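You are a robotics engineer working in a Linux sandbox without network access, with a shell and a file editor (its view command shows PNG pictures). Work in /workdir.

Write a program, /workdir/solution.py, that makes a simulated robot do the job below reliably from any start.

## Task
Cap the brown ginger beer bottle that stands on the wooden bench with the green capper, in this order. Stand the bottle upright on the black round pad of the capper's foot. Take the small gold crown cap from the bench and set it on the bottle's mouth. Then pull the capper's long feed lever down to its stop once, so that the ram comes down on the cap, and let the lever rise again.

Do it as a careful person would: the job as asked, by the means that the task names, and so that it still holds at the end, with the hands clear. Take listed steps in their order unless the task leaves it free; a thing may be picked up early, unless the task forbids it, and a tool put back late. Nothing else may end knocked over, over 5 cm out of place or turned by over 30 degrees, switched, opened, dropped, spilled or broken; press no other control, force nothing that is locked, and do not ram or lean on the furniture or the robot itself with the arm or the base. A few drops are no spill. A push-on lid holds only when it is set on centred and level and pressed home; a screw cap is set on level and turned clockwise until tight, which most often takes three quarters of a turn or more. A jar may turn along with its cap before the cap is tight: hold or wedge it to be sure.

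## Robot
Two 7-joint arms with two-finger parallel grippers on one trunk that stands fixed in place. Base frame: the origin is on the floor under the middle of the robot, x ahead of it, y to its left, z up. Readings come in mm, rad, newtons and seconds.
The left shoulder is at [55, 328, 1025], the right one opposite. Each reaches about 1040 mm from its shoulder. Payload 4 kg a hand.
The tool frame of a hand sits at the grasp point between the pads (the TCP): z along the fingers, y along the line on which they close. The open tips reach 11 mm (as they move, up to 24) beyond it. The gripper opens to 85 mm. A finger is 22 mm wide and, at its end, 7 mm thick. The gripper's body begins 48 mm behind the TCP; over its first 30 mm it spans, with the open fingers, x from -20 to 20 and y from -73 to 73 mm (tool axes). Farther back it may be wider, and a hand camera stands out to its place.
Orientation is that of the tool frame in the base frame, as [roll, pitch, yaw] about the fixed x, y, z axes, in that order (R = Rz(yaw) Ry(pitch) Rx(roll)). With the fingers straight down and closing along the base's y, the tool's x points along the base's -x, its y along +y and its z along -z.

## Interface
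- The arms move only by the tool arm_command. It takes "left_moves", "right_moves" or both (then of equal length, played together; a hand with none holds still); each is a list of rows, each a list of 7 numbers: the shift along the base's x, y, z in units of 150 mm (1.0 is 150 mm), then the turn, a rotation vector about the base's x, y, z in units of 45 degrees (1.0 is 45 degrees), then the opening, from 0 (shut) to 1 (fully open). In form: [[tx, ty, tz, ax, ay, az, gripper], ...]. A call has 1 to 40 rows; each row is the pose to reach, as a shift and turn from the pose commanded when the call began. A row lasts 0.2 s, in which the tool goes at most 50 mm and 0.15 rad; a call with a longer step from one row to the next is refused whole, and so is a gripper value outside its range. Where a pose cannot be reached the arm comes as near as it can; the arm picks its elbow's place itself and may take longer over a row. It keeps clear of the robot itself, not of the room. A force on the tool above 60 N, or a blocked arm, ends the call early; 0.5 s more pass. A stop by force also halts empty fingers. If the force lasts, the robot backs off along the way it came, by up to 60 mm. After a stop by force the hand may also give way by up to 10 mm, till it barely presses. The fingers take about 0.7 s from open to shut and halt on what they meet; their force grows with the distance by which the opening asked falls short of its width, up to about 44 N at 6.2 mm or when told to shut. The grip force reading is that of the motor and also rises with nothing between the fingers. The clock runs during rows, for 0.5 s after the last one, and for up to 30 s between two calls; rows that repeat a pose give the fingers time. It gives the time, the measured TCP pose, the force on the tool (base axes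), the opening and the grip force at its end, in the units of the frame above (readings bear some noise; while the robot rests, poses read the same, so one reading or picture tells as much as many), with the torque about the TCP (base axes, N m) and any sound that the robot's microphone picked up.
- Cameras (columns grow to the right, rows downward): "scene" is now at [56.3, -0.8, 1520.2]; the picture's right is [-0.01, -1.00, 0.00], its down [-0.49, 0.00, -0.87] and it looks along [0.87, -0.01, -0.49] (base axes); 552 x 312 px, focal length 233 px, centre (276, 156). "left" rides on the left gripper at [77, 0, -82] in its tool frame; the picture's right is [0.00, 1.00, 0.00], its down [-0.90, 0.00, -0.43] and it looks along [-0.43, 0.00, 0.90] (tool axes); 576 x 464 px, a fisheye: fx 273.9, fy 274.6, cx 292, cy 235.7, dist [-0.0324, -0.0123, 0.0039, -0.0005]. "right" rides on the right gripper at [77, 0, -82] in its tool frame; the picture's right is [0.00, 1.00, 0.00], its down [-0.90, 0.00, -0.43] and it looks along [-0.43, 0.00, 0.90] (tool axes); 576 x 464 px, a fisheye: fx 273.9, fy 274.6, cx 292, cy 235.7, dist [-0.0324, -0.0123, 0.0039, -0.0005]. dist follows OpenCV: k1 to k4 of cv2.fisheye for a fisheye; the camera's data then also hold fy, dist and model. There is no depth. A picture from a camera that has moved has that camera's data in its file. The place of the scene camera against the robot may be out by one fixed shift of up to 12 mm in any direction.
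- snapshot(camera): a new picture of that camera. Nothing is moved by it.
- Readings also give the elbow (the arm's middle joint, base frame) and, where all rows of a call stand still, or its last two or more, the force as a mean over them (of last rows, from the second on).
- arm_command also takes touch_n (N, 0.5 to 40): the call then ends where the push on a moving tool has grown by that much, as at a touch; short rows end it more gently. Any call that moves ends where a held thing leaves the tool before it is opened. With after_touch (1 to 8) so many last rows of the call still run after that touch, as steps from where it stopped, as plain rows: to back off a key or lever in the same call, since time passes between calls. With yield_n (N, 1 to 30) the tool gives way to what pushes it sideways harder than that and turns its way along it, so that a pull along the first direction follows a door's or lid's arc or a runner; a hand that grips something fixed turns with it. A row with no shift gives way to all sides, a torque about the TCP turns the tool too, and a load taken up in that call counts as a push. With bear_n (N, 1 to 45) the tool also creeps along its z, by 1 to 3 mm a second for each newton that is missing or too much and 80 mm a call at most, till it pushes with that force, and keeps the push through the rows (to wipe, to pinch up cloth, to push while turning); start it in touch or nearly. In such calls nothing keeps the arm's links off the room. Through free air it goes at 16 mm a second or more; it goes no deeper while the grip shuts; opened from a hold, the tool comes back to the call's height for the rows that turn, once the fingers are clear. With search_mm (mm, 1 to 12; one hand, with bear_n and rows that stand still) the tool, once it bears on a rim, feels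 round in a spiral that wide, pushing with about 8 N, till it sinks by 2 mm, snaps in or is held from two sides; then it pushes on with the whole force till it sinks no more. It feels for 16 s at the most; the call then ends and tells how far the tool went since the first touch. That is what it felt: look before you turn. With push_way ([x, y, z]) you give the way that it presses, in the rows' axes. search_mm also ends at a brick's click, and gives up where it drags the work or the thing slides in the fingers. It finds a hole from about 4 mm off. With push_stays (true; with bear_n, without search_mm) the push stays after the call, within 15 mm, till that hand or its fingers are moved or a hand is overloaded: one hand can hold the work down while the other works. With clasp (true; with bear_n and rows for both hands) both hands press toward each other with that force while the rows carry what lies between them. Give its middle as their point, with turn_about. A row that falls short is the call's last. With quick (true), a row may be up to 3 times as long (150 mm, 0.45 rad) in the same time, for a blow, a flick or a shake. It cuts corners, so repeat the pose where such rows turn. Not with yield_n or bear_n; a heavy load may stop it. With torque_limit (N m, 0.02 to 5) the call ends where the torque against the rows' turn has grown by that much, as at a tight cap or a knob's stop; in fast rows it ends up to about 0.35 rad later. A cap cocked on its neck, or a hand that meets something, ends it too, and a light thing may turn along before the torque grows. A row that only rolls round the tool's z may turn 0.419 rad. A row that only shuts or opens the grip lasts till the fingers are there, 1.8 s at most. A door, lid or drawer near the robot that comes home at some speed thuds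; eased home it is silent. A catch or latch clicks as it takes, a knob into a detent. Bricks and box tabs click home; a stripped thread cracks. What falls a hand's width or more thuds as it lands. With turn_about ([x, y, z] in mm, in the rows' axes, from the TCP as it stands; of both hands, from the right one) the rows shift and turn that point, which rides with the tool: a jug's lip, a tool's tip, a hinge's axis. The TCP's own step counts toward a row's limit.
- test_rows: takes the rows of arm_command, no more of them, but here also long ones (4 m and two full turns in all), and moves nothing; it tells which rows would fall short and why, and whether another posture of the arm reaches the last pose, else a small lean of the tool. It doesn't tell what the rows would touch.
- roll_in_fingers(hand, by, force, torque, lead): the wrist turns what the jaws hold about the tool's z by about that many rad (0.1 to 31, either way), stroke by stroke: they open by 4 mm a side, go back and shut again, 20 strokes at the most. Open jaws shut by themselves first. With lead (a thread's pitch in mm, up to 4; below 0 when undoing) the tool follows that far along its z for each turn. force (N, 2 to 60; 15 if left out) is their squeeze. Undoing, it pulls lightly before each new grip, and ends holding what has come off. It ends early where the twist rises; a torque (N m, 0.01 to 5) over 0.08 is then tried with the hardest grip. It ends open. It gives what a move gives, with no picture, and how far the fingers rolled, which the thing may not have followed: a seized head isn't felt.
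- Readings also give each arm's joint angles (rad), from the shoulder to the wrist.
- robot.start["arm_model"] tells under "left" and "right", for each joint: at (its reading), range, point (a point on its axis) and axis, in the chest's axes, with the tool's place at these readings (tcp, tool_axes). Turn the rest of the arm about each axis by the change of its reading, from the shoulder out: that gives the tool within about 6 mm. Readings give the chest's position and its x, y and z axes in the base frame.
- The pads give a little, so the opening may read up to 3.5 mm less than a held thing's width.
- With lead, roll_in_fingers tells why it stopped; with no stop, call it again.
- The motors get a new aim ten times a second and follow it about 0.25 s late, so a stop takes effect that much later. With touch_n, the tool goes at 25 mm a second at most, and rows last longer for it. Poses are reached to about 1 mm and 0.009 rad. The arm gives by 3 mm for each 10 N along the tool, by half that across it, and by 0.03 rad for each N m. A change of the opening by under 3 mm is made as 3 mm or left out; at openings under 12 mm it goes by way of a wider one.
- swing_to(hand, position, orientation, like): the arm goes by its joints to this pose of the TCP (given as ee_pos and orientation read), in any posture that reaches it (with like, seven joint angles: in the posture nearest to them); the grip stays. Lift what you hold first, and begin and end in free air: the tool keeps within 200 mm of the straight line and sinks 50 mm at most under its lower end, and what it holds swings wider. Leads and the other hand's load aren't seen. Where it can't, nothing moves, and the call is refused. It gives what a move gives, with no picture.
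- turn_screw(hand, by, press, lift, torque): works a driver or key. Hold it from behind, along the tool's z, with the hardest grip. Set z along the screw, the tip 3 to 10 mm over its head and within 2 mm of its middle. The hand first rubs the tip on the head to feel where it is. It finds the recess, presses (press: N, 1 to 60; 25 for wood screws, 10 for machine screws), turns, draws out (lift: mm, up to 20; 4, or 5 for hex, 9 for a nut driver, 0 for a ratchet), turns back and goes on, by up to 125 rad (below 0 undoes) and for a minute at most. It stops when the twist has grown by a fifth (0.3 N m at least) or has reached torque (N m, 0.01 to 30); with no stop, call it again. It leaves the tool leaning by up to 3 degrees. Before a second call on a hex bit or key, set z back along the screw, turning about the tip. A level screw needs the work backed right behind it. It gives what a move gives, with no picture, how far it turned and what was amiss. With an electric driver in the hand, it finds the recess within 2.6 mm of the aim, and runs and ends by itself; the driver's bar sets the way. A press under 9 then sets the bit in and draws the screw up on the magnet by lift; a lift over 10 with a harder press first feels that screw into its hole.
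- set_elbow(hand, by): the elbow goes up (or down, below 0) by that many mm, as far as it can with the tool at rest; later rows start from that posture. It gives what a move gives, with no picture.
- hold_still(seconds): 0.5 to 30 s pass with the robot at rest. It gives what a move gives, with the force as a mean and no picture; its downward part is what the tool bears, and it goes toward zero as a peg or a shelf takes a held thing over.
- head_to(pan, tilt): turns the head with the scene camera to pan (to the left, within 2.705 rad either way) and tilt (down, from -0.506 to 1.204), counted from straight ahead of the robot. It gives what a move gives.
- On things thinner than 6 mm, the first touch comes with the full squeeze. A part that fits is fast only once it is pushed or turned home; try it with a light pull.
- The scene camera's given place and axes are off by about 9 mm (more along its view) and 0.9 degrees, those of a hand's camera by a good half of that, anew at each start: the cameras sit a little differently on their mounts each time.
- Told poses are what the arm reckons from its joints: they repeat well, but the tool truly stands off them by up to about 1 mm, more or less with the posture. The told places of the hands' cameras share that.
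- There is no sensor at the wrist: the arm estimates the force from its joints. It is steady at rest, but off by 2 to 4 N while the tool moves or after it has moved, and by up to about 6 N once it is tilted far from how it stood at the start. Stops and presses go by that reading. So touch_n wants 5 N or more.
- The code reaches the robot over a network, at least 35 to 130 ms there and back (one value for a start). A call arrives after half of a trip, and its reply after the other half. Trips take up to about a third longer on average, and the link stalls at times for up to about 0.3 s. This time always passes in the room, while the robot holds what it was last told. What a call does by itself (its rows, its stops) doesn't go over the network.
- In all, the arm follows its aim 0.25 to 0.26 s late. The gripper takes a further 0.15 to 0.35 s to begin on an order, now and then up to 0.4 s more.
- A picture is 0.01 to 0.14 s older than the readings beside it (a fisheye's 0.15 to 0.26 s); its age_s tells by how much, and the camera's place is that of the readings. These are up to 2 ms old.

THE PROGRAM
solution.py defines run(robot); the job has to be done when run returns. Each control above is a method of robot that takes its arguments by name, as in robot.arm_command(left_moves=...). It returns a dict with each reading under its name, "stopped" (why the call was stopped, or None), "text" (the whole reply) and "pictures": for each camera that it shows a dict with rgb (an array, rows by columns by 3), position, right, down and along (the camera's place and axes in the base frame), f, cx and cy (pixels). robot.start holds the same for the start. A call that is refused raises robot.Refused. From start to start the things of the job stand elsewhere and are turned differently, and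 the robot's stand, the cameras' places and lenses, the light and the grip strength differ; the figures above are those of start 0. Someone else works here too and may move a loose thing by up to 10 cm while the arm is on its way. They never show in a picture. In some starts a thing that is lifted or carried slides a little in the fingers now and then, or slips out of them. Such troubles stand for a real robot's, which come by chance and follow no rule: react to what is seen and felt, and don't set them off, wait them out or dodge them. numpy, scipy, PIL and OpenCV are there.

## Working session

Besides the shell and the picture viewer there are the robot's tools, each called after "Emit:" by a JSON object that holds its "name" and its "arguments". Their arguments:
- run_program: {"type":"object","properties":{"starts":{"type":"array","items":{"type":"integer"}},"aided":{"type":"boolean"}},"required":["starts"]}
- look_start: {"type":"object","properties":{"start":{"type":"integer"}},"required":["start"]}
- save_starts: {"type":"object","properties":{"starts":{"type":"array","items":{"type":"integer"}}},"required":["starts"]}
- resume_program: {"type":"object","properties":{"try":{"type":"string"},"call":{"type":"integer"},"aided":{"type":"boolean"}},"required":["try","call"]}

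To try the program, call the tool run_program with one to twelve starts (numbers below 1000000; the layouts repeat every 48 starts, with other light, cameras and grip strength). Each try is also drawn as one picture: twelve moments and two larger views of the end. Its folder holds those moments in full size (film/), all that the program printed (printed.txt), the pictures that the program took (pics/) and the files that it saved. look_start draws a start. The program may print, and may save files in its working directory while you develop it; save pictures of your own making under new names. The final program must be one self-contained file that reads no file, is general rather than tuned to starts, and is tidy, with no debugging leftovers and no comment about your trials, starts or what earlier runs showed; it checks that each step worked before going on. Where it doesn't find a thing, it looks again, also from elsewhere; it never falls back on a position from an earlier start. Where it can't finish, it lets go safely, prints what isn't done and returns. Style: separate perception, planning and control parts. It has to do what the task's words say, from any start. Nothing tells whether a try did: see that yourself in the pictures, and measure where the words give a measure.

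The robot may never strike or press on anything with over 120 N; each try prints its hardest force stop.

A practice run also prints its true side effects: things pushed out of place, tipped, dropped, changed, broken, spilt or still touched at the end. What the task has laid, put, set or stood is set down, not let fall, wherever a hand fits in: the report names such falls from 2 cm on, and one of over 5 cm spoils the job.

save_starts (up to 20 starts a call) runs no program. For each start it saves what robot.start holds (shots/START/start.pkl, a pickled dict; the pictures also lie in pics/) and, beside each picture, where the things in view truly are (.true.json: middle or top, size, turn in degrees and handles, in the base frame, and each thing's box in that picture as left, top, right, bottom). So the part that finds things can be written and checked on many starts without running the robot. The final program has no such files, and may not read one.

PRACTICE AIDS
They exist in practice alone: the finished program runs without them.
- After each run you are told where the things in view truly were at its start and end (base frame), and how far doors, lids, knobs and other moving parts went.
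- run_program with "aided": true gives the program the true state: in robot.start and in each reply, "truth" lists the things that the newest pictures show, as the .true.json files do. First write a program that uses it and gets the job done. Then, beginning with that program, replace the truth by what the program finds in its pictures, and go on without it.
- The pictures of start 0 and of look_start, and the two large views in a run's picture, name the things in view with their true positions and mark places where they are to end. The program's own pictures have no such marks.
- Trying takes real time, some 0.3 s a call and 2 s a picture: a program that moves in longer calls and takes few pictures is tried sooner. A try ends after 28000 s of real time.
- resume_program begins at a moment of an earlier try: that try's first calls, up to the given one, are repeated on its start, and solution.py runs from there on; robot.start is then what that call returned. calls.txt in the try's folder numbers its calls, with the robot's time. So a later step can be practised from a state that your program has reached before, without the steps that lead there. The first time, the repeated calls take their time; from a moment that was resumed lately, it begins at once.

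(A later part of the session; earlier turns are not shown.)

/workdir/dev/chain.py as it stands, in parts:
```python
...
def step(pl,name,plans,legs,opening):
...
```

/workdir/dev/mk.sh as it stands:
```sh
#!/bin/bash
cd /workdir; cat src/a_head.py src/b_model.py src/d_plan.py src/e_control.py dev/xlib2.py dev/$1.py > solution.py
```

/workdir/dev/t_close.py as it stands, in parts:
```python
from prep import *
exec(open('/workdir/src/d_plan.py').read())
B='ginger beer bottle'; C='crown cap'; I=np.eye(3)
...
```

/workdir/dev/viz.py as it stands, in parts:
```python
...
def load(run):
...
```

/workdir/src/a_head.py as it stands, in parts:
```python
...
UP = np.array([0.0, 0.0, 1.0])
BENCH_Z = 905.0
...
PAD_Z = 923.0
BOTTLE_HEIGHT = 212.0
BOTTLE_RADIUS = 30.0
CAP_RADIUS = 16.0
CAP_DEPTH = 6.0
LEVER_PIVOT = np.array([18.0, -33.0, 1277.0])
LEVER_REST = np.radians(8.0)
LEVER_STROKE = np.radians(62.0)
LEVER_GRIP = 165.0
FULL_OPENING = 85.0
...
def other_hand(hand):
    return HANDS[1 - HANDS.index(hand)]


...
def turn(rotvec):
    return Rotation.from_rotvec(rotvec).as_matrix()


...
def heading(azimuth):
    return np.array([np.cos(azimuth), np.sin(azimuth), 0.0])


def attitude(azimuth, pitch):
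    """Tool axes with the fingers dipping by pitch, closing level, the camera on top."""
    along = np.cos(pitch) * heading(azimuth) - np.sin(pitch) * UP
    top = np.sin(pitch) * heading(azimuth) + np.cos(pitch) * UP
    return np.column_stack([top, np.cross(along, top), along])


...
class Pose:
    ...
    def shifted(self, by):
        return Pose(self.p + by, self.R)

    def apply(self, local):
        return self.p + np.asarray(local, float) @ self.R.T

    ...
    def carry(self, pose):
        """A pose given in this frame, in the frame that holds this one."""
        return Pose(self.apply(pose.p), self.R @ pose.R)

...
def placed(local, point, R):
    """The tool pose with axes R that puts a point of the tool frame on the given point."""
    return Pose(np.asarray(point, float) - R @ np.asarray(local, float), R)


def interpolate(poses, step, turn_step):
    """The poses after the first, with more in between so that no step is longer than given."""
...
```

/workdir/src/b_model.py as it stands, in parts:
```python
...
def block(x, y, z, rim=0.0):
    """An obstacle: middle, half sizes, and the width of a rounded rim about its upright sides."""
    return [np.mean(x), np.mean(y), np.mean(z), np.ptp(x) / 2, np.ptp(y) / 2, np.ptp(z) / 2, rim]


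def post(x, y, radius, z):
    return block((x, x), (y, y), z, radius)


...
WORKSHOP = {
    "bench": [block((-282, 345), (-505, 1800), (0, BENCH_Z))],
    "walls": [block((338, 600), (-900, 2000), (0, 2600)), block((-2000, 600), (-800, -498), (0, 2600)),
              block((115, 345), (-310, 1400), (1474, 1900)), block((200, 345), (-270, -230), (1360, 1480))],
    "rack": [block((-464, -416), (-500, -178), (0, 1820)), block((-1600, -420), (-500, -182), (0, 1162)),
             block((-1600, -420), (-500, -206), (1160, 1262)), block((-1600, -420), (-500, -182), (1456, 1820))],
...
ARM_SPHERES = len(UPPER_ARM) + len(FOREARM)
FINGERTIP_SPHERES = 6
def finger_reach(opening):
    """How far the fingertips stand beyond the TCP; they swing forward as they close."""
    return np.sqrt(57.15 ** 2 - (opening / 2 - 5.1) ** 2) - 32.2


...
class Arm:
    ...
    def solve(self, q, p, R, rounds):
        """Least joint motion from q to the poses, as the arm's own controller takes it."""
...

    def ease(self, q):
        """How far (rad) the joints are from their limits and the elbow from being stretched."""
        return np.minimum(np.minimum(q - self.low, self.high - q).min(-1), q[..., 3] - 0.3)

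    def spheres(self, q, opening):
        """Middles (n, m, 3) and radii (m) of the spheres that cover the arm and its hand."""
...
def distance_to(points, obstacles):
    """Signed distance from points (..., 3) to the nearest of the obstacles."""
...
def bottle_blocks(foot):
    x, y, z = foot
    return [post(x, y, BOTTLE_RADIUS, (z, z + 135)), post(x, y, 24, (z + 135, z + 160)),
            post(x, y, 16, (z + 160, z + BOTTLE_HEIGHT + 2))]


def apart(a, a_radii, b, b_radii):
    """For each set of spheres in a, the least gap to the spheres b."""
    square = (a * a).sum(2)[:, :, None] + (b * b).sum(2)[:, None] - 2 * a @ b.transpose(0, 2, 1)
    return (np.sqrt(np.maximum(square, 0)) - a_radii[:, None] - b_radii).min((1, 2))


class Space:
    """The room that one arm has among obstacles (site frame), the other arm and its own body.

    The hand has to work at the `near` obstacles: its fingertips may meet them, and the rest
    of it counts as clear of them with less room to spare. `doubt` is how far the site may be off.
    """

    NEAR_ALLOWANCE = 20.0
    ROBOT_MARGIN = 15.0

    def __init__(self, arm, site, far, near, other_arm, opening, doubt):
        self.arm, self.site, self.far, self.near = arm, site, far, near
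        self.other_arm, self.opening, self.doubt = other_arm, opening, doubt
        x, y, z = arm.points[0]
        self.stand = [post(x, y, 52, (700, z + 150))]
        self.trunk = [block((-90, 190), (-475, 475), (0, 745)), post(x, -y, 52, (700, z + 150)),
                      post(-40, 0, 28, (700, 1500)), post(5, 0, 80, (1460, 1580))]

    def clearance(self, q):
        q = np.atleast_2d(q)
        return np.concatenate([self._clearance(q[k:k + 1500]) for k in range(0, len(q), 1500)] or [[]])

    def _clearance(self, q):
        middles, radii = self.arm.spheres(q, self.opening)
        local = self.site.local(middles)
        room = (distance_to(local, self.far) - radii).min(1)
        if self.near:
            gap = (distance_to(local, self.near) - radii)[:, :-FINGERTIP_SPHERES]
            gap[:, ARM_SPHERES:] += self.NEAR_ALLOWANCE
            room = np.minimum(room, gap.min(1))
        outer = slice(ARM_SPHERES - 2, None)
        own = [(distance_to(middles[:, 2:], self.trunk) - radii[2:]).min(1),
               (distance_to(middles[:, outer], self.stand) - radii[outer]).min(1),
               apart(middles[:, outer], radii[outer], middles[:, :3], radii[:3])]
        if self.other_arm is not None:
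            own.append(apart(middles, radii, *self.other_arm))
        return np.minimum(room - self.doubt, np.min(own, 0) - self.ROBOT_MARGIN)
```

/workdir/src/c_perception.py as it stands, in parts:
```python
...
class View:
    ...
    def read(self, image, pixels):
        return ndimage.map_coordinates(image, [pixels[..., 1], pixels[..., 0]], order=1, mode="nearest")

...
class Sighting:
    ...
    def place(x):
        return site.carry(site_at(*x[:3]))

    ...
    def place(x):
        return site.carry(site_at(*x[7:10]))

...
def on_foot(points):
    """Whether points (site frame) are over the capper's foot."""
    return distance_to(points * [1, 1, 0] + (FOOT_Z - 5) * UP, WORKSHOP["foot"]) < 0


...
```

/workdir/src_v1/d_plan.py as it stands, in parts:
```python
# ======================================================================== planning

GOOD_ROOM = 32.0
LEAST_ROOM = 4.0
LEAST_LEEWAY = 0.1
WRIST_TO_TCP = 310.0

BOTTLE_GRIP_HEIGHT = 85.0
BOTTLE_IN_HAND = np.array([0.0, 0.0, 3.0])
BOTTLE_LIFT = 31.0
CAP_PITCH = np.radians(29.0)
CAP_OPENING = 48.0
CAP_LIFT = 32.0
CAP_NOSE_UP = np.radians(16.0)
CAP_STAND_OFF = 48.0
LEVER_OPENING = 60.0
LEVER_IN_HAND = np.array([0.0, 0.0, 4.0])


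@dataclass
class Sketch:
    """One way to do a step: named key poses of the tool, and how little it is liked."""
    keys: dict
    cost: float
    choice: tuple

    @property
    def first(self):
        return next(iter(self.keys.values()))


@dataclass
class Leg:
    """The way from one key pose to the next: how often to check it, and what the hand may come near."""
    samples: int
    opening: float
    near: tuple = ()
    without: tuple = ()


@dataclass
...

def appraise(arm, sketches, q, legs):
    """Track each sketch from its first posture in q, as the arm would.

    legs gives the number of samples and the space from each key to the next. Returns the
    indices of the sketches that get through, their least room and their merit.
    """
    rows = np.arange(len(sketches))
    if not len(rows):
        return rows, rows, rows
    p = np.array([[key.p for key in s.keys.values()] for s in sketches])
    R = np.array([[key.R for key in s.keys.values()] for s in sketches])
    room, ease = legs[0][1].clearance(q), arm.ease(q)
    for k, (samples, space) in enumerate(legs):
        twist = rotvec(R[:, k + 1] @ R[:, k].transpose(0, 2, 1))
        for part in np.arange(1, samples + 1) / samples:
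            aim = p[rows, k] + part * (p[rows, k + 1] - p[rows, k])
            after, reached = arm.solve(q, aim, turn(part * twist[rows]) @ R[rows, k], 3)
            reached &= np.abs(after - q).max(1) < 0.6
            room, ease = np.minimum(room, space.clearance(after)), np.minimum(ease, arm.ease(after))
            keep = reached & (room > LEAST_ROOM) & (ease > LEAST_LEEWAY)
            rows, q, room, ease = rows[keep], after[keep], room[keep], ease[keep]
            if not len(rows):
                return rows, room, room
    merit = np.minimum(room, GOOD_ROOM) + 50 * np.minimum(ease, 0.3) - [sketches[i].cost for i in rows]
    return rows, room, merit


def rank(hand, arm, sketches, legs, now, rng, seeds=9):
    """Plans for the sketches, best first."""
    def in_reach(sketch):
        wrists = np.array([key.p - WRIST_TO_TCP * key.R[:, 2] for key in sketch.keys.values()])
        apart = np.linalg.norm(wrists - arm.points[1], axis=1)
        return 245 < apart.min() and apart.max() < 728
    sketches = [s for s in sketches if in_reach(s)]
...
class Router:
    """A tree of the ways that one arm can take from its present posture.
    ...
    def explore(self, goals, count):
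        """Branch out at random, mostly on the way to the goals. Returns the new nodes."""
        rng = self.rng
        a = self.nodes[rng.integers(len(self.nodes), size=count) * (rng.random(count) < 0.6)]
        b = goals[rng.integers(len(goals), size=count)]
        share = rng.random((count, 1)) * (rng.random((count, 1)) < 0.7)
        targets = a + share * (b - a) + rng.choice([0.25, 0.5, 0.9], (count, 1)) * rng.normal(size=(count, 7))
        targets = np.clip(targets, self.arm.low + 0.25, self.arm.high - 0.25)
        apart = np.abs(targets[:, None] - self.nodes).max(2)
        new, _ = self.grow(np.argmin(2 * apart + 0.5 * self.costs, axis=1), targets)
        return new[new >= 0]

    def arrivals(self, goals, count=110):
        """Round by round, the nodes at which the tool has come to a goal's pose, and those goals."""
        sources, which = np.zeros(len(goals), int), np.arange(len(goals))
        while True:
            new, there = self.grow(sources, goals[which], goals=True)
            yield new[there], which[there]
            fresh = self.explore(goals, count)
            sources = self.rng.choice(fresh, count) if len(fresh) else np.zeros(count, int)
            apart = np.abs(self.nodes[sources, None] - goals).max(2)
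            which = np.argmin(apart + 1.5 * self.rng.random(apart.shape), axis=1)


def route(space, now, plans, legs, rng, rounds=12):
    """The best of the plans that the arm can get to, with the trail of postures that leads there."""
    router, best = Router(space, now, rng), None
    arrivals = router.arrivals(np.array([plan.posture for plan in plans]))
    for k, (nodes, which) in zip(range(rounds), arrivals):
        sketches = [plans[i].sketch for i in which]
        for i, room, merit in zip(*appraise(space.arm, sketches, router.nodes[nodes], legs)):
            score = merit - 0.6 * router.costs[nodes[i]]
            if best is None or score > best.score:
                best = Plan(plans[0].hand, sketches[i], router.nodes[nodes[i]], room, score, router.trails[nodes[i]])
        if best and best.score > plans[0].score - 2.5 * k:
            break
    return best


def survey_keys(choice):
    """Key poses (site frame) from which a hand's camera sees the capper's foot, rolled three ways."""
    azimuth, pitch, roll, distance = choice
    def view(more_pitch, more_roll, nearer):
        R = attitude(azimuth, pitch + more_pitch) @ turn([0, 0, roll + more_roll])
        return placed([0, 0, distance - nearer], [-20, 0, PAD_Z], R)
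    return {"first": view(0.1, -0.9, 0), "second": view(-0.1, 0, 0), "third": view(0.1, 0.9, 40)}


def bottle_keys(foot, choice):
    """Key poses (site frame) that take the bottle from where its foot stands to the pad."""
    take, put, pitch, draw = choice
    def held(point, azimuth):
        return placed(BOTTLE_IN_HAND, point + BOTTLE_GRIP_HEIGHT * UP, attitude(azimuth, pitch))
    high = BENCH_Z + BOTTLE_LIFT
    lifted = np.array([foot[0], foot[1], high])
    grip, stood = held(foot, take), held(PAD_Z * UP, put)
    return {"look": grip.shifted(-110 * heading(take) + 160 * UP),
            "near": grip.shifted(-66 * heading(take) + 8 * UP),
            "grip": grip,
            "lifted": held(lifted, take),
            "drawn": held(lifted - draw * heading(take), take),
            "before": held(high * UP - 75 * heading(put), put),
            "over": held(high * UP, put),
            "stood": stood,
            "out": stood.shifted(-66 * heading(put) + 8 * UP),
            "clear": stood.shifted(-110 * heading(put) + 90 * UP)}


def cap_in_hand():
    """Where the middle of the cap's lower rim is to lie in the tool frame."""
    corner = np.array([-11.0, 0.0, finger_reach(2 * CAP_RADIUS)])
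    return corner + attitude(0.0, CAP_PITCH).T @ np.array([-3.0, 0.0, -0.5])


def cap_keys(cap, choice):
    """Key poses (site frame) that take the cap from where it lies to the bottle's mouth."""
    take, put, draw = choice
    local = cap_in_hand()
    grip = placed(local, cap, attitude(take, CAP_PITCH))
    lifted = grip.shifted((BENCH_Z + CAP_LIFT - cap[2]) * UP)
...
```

```bash
cd /workdir; python - <<'E'
s=open('src/b_model.py').read()
a=s.index('class Space:')
s=s[:a]+'''class Space:
    """The room that one arm has among obstacles (site frame), the other arm and its own body.

    The hand has to work close to the `near` and `met` obstacles, and counts as clear of them
    with less room to spare; its fingertips may touch the `met` ones. `doubt` is how far the
    site may be off.
    """

    NEAR_ALLOWANCE = 20.0
    ROBOT_MARGIN = 15.0

    def __init__(self, arm, site, far, near, met, other_arm, opening, doubt):
        self.arm, self.site, self.far, self.near, self.met = arm, site, far, near, met
        self.other_arm, self.opening, self.doubt = other_arm, opening, doubt
        x, y, z = arm.points[0]
        self.stand = [post(x, y, 52, (700, z + 150))]
        self.trunk = [block((-90, 190), (-475, 475), (0, 745)), post(x, -y, 52, (700, z + 150)),
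                      post(-40, 0, 28, (700, 1500)), post(5, 0, 80, (1460, 1580))]

    def clearance(self, q):
        q = np.atleast_2d(q)
        return np.concatenate([self._clearance(q[k:k + 1500]) for k in range(0, len(q), 1500)] or [[]])

    def _clearance(self, q):
        middles, radii = self.arm.spheres(q, self.opening)
        local = self.site.local(middles)
        room = (distance_to(local, self.far) - radii).min(1)
        if self.near or self.met:
            gap = (distance_to(local, self.near + self.met) - radii)[:, :-FINGERTIP_SPHERES]
            gap[:, ARM_SPHERES:] += self.NEAR_ALLOWANCE
            tips = distance_to(local[:, -FINGERTIP_SPHERES:], self.near) - radii[-FINGERTIP_SPHERES:]
            room = np.min([room, gap.min(1), 2 * tips.min(1) + 8], 0)
        outer = slice(ARM_SPHERES - 2, None)
        own = [(distance_to(middles[:, 2:], self.trunk) - radii[2:]).min(1),
               (distance_to(middles[:, outer], self.stand) - radii[outer]).min(1),
               apart(middles[:, outer], radii[outer], middles[:, :3], radii[:3])]
        if self.other_arm is not None:
            own.append(apart(middles, radii, *self.other_arm))
        return np.minimum(room - self.doubt, np.min(own, 0) - self.ROBOT_MARGIN)


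'''
s=s.replace('''    def ease(self, q):''','''    def track(self, q, poses):
        """The postures that the arm takes on from q as its tool goes through the poses."""
        postures = [np.array(q, float)]
        for pose in poses:
            postures.append(self.solve(postures[-1][None], pose.p[None], pose.R[None], 3)[0][0])
        return np.array(postures)

    def ease(self, q):''')
open('src/b_model.py','w').write(s)

s=open('src/d_plan.py').read()
head='''# ======================================================================== planning

GOOD_ROOM = 32.0
FAIR_ROOM = 15.0
LEAST_ROOM = 4.0
LEAST_LEEWAY = 0.1
WRIST_TO_TCP = 310.0
SITE_DOUBT = 15.0
STRAY_RADIUS = 145.0

BODY_GRIP_HEIGHT = 85.0
NECK_GRIP_HEIGHT = 200.0
BOTTLE_IN_HAND = np.array([0.0, 0.0, 3.0])
BOTTLE_LIFT = 31.0
CAP_PITCH = np.radians(29.0)
CAP_OPENING = 48.0
CAP_LIFT = 32.0
CAP_NOSE_UP = np.radians(16.0)
CAP_STAND_OFF = 48.0
LEVER_OPENING = 60.0
LEVER_IN_HAND = np.array([0.0, 0.0, 4.0])
HANDY_PLACES = [(-195, 0), (-195, 95), (-110, 135), (-195, -95), (-110, -135), (-205, 190), (-30, 125), (-30, -125)]


@dataclass
class Leg:
    """The way from one key pose to the next: how often to check it, and what the hand may come near.

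    With `wide`, the arm keeps off every place to which the loose bottle may have been moved.
    """
    samples: int
    opening: float
    near: tuple = ()
    met: tuple = ()
    without: tuple = ()
    wide: bool = False
    doubt: float = 0.0


@dataclass
class Sketch:
    """One way to do a task: named key poses of the tool, and how little it is liked."""
    keys: dict
    cost: float
    choice: tuple = ()

    @property
    def first(self):
        return next(iter(self.keys.values()))


@dataclass
class Task:
    """The ways to do a step. draw(place, choice) sketches one; the first leg is the way to its first key."""
    draw: object
    place: np.ndarray
    choices: list
    legs: list
    is_detour: bool = False

    def sketch(self, place, choice):
        sketch = self.draw(place, choice)
        return sketch and Sketch(sketch.keys, sketch.cost, choice)

    @cached_property
    def sketches(self):
        return [s for s in (self.sketch(self.place, choice) for choice in self.choices) if s]


@dataclass
class Plan:
    """A sketch for one hand, with the trail of postures that leads there and that of the other arm."""
    hand: str
    sketch: Sketch
    posture: np.ndarray
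    room: float
    score: float
    trail: np.ndarray = None
    task: Task = None
    aside: np.ndarray = None


'''
mid=s[s.index('def appraise('):s.index('def survey_keys(')]
mid=mid.replace('''    legs gives the number of samples and the space from each key to the next. Returns the
    indices of the sketches that get through, their least room and their merit.''','''    legs gives the number of samples and the space on the way to each key. Returns the
    indices of the sketches that get through, their least room and their merit.''')
mid=mid.replace('''    room, ease = legs[0][1].clearance(q), arm.ease(q)
    for k, (samples, space) in enumerate(legs):
''','''    room, ease = legs[0][1].clearance(q), arm.ease(q)
    keep = room > LEAST_ROOM
    rows, q, room, ease = rows[keep], q[keep], room[keep], ease[keep]
    for k, (samples, space) in enumerate(legs[1:]):
''').replace('''            aim = p[rows, k] +''','''            if not len(rows):
                return rows, room, room
            aim = p[rows, k] +''').replace('''room[keep], ease[keep]
            if not len(rows):
                return rows, room, room
    merit''','''room[keep], ease[keep]
    merit''')
mid=mid.replace('def route(space, now, plans, legs, rng, rounds=12):','def route(now, plans, legs, rng, rounds=12):').replace('router, best = Router(space, now, rng), None','router, best = Router(legs[0][1], now, rng), None').replace('appraise(space.arm, sketches, router','appraise(router.arm, sketches, router')
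mid=mid.replace('apart = np.linalg.norm(wrists','spans = np.linalg.norm(wrists').replace('245 < apart.min() and apart.max() < 728','245 < spans.min() and spans.max() < 728')
mid=mid.replace('apart = np.abs(targets[:, None]','ways = np.abs(targets[:, None]').replace('2 * apart + 0.5','2 * ways + 0.5').replace('apart = np.abs(self.nodes[sources','ways = np.abs(self.nodes[sources').replace('apart + 1.5 * self.rng.random(apart.shape)','ways + 1.5 * self.rng.random(ways.shape)')
tail='''def survey_keys(choice):
    """Key poses (site frame) from which a hand's camera sees the capper's foot, rolled three ways."""
    azimuth, pitch, roll, distance = choice

    def view(more_pitch, more_roll, nearer):
        R = attitude(azimuth, pitch + more_pitch) @ turn([0, 0, roll + more_roll])
        return placed([0, 0, distance - nearer], [-20, 0, PAD_Z], R)
    return {"first": view(0.1, -0.9, 0), "second": view(-0.1, 0, 0), "third": view(0.1, 0.9, 20)}


def bottle_keys(foot, choice):
    """Key poses (site frame) that take the bottle by its body from where it stands to the pad."""
    take, put, pitch, draw = choice

    def held(point, azimuth):
        return placed(BOTTLE_IN_HAND, point + BODY_GRIP_HEIGHT * UP, attitude(azimuth, pitch))
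    high = BENCH_Z + BOTTLE_LIFT
    lifted = np.array([foot[0], foot[1], high])
    grip, stood = held(foot, take), held(PAD_Z * UP, put)
    return {"look": grip.shifted(-110 * heading(take) + 200 * UP),
            "near": grip.shifted(-66 * heading(take) + 8 * UP),
            "grip": grip,
            "lifted": held(lifted, take),
            "drawn": held(lifted - draw * heading(take), take),
            "before": held(high * UP - 75 * heading(put), put),
            "over": held(high * UP, put),
            "down": stood,
            "out": stood.shifted(-66 * heading(put) + 8 * UP),
            "clear": stood.shifted(-110 * heading(put) + 90 * UP)}


def cap_in_hand(pitch):
    """Where the middle of the cap's lower rim is to lie in the tool frame: at the fingers' lowest corner."""
    corner = np.array([-11.0, 0.0, finger_reach(2 * CAP_RADIUS)])
    ahead = np.interp(np.degrees(pitch), [30, 60, 90], [-3, 3, 11])
    return corner + attitude(0.0, pitch).T @ np.array([ahead, 0.0, -0.5])


def cap_keys(cap, choice):
    """Key poses (site frame) that take the cap from where it lies to the bottle's mouth."""
    take, put, draw = choice
    local, mouth = cap_in_hand(CAP_PITCH), (PAD_Z + BOTTLE_HEIGHT) * UP
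    grip = placed(local, cap, attitude(take, CAP_PITCH))
    lifted = grip.shifted((BENCH_Z + CAP_LIFT - cap[2]) * UP)
    level, raised = attitude(put, CAP_PITCH), attitude(put, CAP_PITCH - CAP_NOSE_UP)
    seated = placed(local, mouth - CAP_DEPTH * UP, level)
    return {"look": grip.shifted(70 * UP - 30 * heading(take)),
            "near": grip.shifted(12 * UP),
            "grip": grip,
            "lifted": lifted,
            "drawn": lifted.shifted(-draw * heading(take) + 10 * UP),
            "below": placed(local, (BENCH_Z + CAP_LIFT + 20) * UP - 120 * heading(put), level),
            "abreast": placed(local, mouth - 60 * UP - 70 * heading(put), raised),
            "facing": placed(local, mouth + 2 * UP - CAP_STAND_OFF * heading(put), raised),
            "over": placed(local, mouth + 2 * UP, raised),
            "down": seated,
            "clear": seated.shifted(-90 * heading(put))}


def detour_keys(kind, source, choice):
    """Key poses (site frame) that take a thing from above and set it down at another place."""
    take, pitch, twist, x, y = choice
    if kind is THE_CAP:
        local, height, hover, look = cap_in_hand(pitch), 0.0, 12.0, 70 * UP
    else:
        local, height, hover, look = np.zeros(3), NECK_GRIP_HEIGHT, 55.0, 90 * UP - 90 * heading(take)
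    grip = placed(local, source + height * UP, attitude(take, pitch))
    down = placed(local, [x, y, BENCH_Z + height], attitude(take + twist, pitch))
    return {"look": grip.shifted(look),
            "near": grip.shifted(hover * UP),
            "grip": grip,
            "lifted": grip.shifted((BENCH_Z + BOTTLE_LIFT - source[2]) * UP),
            "over": down.shifted(BOTTLE_LIFT * UP),
            "down": down,
            "clear": down.shifted(90 * UP)}


def lever_frame(angle):
    """The lever's grip, pulled down by angle: x out along the lever, z against the pull."""
    lean = LEVER_REST + angle
    out = np.array([-np.sin(lean), 0.0, np.cos(lean)])
    back = np.array([np.cos(lean), 0.0, np.sin(lean)])
    return Pose(LEVER_PIVOT + LEVER_GRIP * out, np.column_stack([out, np.cross(back, out), back]))


def lever_hold(angle, choice):
    around, lean, roll = choice
    R = turn([around, 0, 0]) @ turn([0, lean, 0]) @ turn([0, 0, roll])
    return lever_frame(angle).carry(placed(LEVER_IN_HAND, np.zeros(3), R))


def lever_keys(choice):
    """Key poses (site frame) that take the lever's grip and pull it down."""
    grip = lever_hold(0.0, choice)
    pulls = {f"pull {k}": lever_hold(k / 3 * LEVER_STROKE, choice) for k in (1, 2, 3)}
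    return {"look": grip.shifted(-85 * grip.R[:, 2]), "grip": grip, **pulls}


def bottle_room(*way):
    """The gaps between the tall furniture and a bottle whose foot goes through the points (site frame)."""
    feet = np.concatenate([np.linspace(a, b, 12) for a, b in zip(way, way[1:])])
    tall = [b for name in ("fruit press", "can crusher", "column", "walls") for b in WORKSHOP[name]]
    return np.min([distance_to(feet + z * UP, tall) - r for z, r in ((5, 30), (60, 30), (120, 30), (200, 14))], 0)


def in_degrees(*ranges):
    return itertools.product(*(np.radians(list(r)) for r in ranges))


class Tasks:
    """Draws up the ways in which each step can be done."""

    def __init__(self, world):
        self.world = world

    def sketch(self, keys, cost):
        return Sketch({name: self.world.site.carry(pose) for name, pose in keys.items()}, cost)

    def survey(self):
        def draw(bottle, choice):
            return self.sketch(survey_keys(choice), 4 * abs(choice[0]) + 25 * hides_foot(bottle, choice[0]))

        def hides_foot(bottle, azimuth):
            line = np.linspace(60, 200, 8)[:, None] * -heading(azimuth)
            return bottle is not None and np.linalg.norm((line - bottle)[:, :2], axis=1).min() < 58
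        choices = [(azimuth, pitch, roll, distance)
                   for azimuth, roll in in_degrees(range(-75, 76, 15), (0, 90, 180, 270))
                   for pitch, distance in ((0.8, 410), (1.0, 350))]
        return Task(draw, self.world.local(THE_BOTTLE), choices, 3 * [Leg(5, FULL_OPENING, wide=True, doubt=SITE_DOUBT)])

    def view(self, target, pitches, distance):
        def draw(place, choice):
            azimuth, pitch, roll = choice
            R = attitude(azimuth, pitch) @ turn([0, 0, roll])
            return self.sketch({"look": placed([0, 0, distance], place, R)}, 4 * abs(azimuth) + roll)
        choices = list(in_degrees(range(-90, 91, 15), pitches, (0, 180)))
        return Task(draw, np.array(target, float), choices, [Leg(0, FULL_OPENING, wide=True, doubt=SITE_DOUBT)])

    def bottle(self, foot):
        def draw(place, choice):
            keys = bottle_keys(place, choice)
            room = bottle_room(*(keys[name].apply(BOTTLE_IN_HAND) - BODY_GRIP_HEIGHT * UP
                                 for name in ("lifted", "drawn", "before", "over")))
            if room.min() < min(LEAST_ROOM, room[0] - 0.5):
                return None
            take, put, _, back = choice
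            return self.sketch(keys, max(0.0, 16 - room[6:].min()) + 3 * abs(put) + 2 * abs(take - put) + back / 40)
        choices = [(*c, back) for c in in_degrees(range(-135, 136, 15), (-50, -25, 0, 25, 50), (12, 27))
                   for back in (0, 90) if abs(c[0] - c[1]) < 1.6]
        holding = dict(opening=2 * BOTTLE_RADIUS, met=("bell",), without=("bottle",))
        leaving = dict(opening=FULL_OPENING, met=("bell",), without=("bottle",))
        return Task(draw, foot, choices, [
            Leg(0, FULL_OPENING, wide=True), Leg(5, FULL_OPENING, near=("bottle",)), Leg(2, **leaving), Leg(1, **holding),
            Leg(2, **holding), Leg(8, **holding), Leg(2, **holding), Leg(1, **leaving), Leg(2, **leaving), Leg(2, **leaving)])

    def at_cap(self, cap):
        """The leg on which the fingers are down at the cap."""
        under = ("foot",) if on_foot(cap) else ()
        return dict(opening=CAP_OPENING, near=("bottle",) + ("foot",) * (not under), met=("bench",) + under)

    def cap(self, cap):
        def draw(place, choice):
            take, put, back = choice
            return self.sketch(cap_keys(place, choice), 7 * abs(put) + 2 * abs(take - put) + back / 40)
        choices = [(*c, back) for c in in_degrees(range(-135, 136, 15), (-50, -35, -20, 0, 20, 35))
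                   for back in (0, 110) if abs(c[0] - c[1]) < 1.76]
        low = self.at_cap(cap)
        carrying = dict(opening=2 * CAP_RADIUS, met=("bench", "foot"))
        capping = dict(opening=2 * CAP_RADIUS, met=("bottle", "bell", "head"))
        return Task(draw, cap, choices, [
            Leg(0, CAP_OPENING), Leg(2, **low), Leg(1, **low), Leg(1, **low), Leg(3, **carrying), Leg(8, **carrying),
            Leg(3, **capping), Leg(2, **capping), Leg(2, **capping), Leg(2, **capping), Leg(2, **capping)])

    def of(self, kind, place):
        return self.cap(place) if kind is THE_CAP else self.bottle(place)

    def detour(self, kind, source, target):
        def draw(place, choice):
            if kind is THE_BOTTLE:
                room = bottle_room(place + BOTTLE_LIFT * UP, target + BOTTLE_LIFT * UP)
                if room.min() < min(LEAST_ROOM, room[0] - 0.5):
                    return None
            return self.sketch(detour_keys(kind, place, choice), 3 * abs(choice[2]))
        choices = [(*c, *target[:2]) for c in in_degrees(range(-180, 180, 15), (60, 90), (-45, 0, 45))]
        if kind is THE_CAP:
            low = self.at_cap(source)
            legs = [Leg(0, CAP_OPENING), Leg(2, **low), Leg(1, **low), Leg(1, **low),
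                    Leg(8, CAP_OPENING, met=("bench", "foot")), Leg(1, **self.at_cap(target)), Leg(2, **self.at_cap(target))]
        else:
            legs = [Leg(0, FULL_OPENING, wide=True)] + [Leg(n, FULL_OPENING, without=("bottle",)) for n in (3, 2, 1, 8, 1, 2)]
        return Task(draw, source, choices, legs, is_detour=True)

    def lever(self):
        def draw(_, choice):
            return self.sketch(lever_keys(choice), 5 * abs(np.cos(choice[0])) + 4 * abs(choice[1]))
        choices = list(in_degrees(range(-90, 91, 15), (0, -20, -40, -55), (0, 180)))
        legs = [Leg(0, LEVER_OPENING), Leg(2, LEVER_OPENING, without=("lever",))] + 3 * [Leg(3, 24.0, without=("lever",))]
        return Task(draw, None, choices, legs)


class Planner:
    """Chooses the hand, its hold, its posture and its way there for a task."""

    def __init__(self, world, arms, posture_of):
        self.world, self.arms, self.posture_of = world, arms, posture_of
        self.tasks = Tasks(world)
        self.rng = np.random.default_rng(0)

    def bottle_obstacles(self, wide):
        foot, heights = self.world.local(THE_BOTTLE), (BENCH_Z, PAD_Z + BOTTLE_HEIGHT)
        if foot is None:
            return [block((-282, 120), (-450, 420), heights)]
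        if wide and np.linalg.norm(foot[:2]) > 10:
            return [post(foot[0], foot[1], STRAY_RADIUS, (BENCH_Z, foot[2] + BOTTLE_HEIGHT))]
        return bottle_blocks(foot)

    def space(self, hand, leg, alone=False):
        obstacles = {**WORKSHOP, "bottle": self.bottle_obstacles(leg.wide)}
        far = [name for name in obstacles if name not in leg.near + leg.met + leg.without]
        far, near, met = ([b for name in names for b in obstacles[name]] for names in (far, leg.near, leg.met))
        other = other_hand(hand)
        other_arm = None if alone else self.arms[other].spheres(self.posture_of(other), FULL_OPENING)
        return Space(self.arms[hand], self.world.site, far, near, met, other_arm, leg.opening, leg.doubt)

    def tracks(self, hand, task, alone=False):
        return [(leg.samples, self.space(hand, leg, alone)) for leg in task.legs]

    def options(self, hand, task):
        return rank(hand, self.arms[hand], task.sketches, self.tracks(hand, task, True), self.posture_of(hand), self.rng)

    def choose(self, task, liking):
        """The best plan for a task, or None. liking names the hands that may do it, each with a bonus."""
        options = {hand: self.options(hand, task) for hand in liking}
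        hopes = {hand: plans[0].score + liking[hand] for hand, plans in options.items() if plans}
        best, worth = None, -np.inf
        for hand in sorted(hopes, key=hopes.get, reverse=True):
            for alone, toll in ((False, 0), (True, 5), (True, 5)):
                if hopes[hand] - toll < worth + 4:
                    break
                plan = route(self.posture_of(hand), options[hand], self.tracks(hand, task, alone), self.rng)
                if plan is None or plan.score + liking[hand] - toll <= worth:
                    continue
                plan.task, plan.aside = task, self.make_way(plan) if alone else None
                if not alone or plan.aside is not None:
                    best, worth = plan, plan.score + liking[hand] - toll
                    if plan.room > options[hand][0].room - 5:
                        break
        return best

    def choose_hold(self, kind, liking, may_detour):
        """A plan that takes the thing for its step or, where that is cramped, to a handier place."""
        source = self.world.local(kind)
        direct = self.choose(self.tasks.of(kind, source), liking)
        room = direct.room if direct else 0.0
        if room >= FAIR_ROOM or not may_detour:
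            return direct
        taken = [place for place in map(self.world.local, (THE_BOTTLE, THE_CAP)) if place is not None]
        targets = [np.array([x, y, BENCH_Z]) for x, y in HANDY_PLACES]
        for target in targets:
            if min(np.linalg.norm((target - place)[:2]) for place in taken) < 65:
                continue
            later = [plan for hand in liking for plan in self.options_from(kind, target, hand)[:1]]
            if any(plan.room > max(room + 10, FAIR_ROOM + 3) for plan in later):
                detour = self.choose(self.tasks.detour(kind, source, target), liking)
                if detour and detour.room > room + 6:
                    return detour
        return direct

    def options_from(self, kind, place, hand):
        """The options that a hand would have if the thing stood at another place."""
        world = World(self.world.site, {**self.world.places, kind: self.world.site.apply(place)})
        return Planner(world, self.arms, self.posture_of).options(hand, self.tasks.of(kind, place))

    def make_way(self, plan):
        """A trail that takes the other arm out of a plan's way, or None."""
        arm, hand = self.arms[plan.hand], other_hand(plan.hand)
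        work = arm.track(plan.posture, interpolate(list(plan.sketch.keys.values()), 40, 0.15))
        middles, radii = arm.spheres(np.vstack([plan.trail[::-2], work]), FULL_OPENING)
        sweep = middles[:, radii > 18].reshape(1, -1, 3), np.tile(radii[radii > 18] + 10, len(middles))
        space = self.space(hand, Leg(0, FULL_OPENING, wide=True, doubt=SITE_DOUBT))
        router, best, score = Router(space, self.posture_of(hand), self.rng), None, -np.inf
        for k in range(12):
            for node in router.explore(router.nodes, 110):
                gap = apart(*router.arm.spheres(router.nodes[node], FULL_OPENING), *sweep)[0]
                merit = min(gap, 110) / 8 + min(router.rooms[node], 70) / 10 - router.costs[node]
                if gap > 40 and merit > score:
                    best, score = router.trails[node], merit
            if score > 17 - 1.5 * k:
                break
        return best

    def keeps_clear(self, hand, trail, leg):
        """Whether the arm, as it stands now, can follow the rest of a trail about as freely as planned."""
        arm, space = self.arms[hand], self.space(hand, leg)
        postures = arm.track(self.posture_of(hand), map(arm.pose, trail))[1:]
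        roomy = space.clearance(postures) > np.minimum(space.clearance(trail) - 4, Router.NEEDED_ROOM - 4)
        return roomy.all() and (arm.ease(postures) > np.minimum(arm.ease(trail), LEAST_LEEWAY) - 0.04).all()

    def allows(self, plan):
        """Whether the arm, as it stands now at the first key, has room for the rest of the plan."""
        tracks = self.tracks(plan.hand, plan.task)
        _, room, _ = appraise(self.arms[plan.hand], [plan.sketch], self.posture_of(plan.hand)[None], tracks)
        return len(room) > 0 and room[0] > min(plan.room - 5, FAIR_ROOM - 3)


'''
open('src/d_plan.py','w').write(head+mid+tail)
E
```

```text
(no output)
```

```bash
cd /workdir; python - <<'E'
import pickle
d=pickle.load(open('shots/0/start.pkl','rb')); print([k for k in d]); print({k:d[k] for k in d if 'chest' in k or 'head' in k})
import glob
for f in sorted(glob.glob('runs/011_start52/log.pkl')):
    R,o,log=pickle.load(open(f,'rb'))
    print({str(r.get('stopped')) for t,r in log})
    print([ (t,list(r)) for t,r in log if t=='survey'][0])
    r=[r for t,r in log if r.get('stopped')][0]; print(r['text'][:900])
E
```

```text
['stopped', 'text', 'time_s', 'left_ee_pos', 'left_orientation', 'left_wrist_force', 'left_wrist_torque', 'left_gripper_width', 'left_finger_force', 'left_joint angles', 'left_elbow', 'right_ee_pos', 'right_orientation', 'right_wrist_force', 'right_wrist_torque', 'right_gripper_width', 'right_finger_force', 'right_joint angles', 'right_elbow', 'chest position', 'chest axes', 'head pan, tilt', 'pictures', 'arm_model']
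{'chest position': [-0.0, -0.0, 1024.8], 'chest axes': [[1.0, 0.0, 0.0], [0.0, 1.0, 0.0], [0.0, 0.0, 1.0]], 'head pan, tilt': [-0.007, 0.513]}
{"stopped in row 5 (right hand): the force on the tool changed by as much as was asked; the commanded pose now lies on the row's line, as far along as the tool got", 'None', "stopped in row 8 (right hand): the force on the tool changed by as much as was asked; the commanded pose now lies on the row's line, as far along as the tool got"}
('survey', ['stopped', 'text', 'taken', 'truth', 'pictures'])
time_s: 47.6
left_ee_pos: [508.9, 241.3, 1183.1]
left_orientation: [2.838, -0.353, 0.73]
left_wrist_force: [0.2, -0.7, -0.1]
left_wrist_torque: [0.07, 0.0, 0.1]
left_gripper_width: 85.1
left_finger_force: 0.1
left_joint angles: [-0.63, 0.077, -0.974, 1.478, 0.222, 1.185, -1.042]
left_elbow: [77.0, 353.0, 1445.1]
right_ee_pos: [649.4, 253.5, 1015.7]
right_orientation: [-3.137, -1.363, 0.782]
right_wrist_force: [-2.5, -6.2, -3.5]
right_wrist_torque: [0.57, -0.53, 0.19]
right_gripper_width: 58.7
right_finger_force: 34.0
right_joint angles: [0.876, 0.833, 0.171, 1.559, 0.087, -0.613, -0.192]
right_elbow: [264.0, -94.1, 1307.2]
right joints allow a turn about the tool's z of: [6.109, -6.109]
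chest position: [0.1, 0.0, 1024.8]
chest axes: [[1.0, 0.0, -0.0001], [0.0, 1.0, 0.0], [0.0001, 0.0, 1.0]]
head pan, tilt: [0.323, 0.702]
stopped in row 5 (right hand): the force on the tool changed by as 
```

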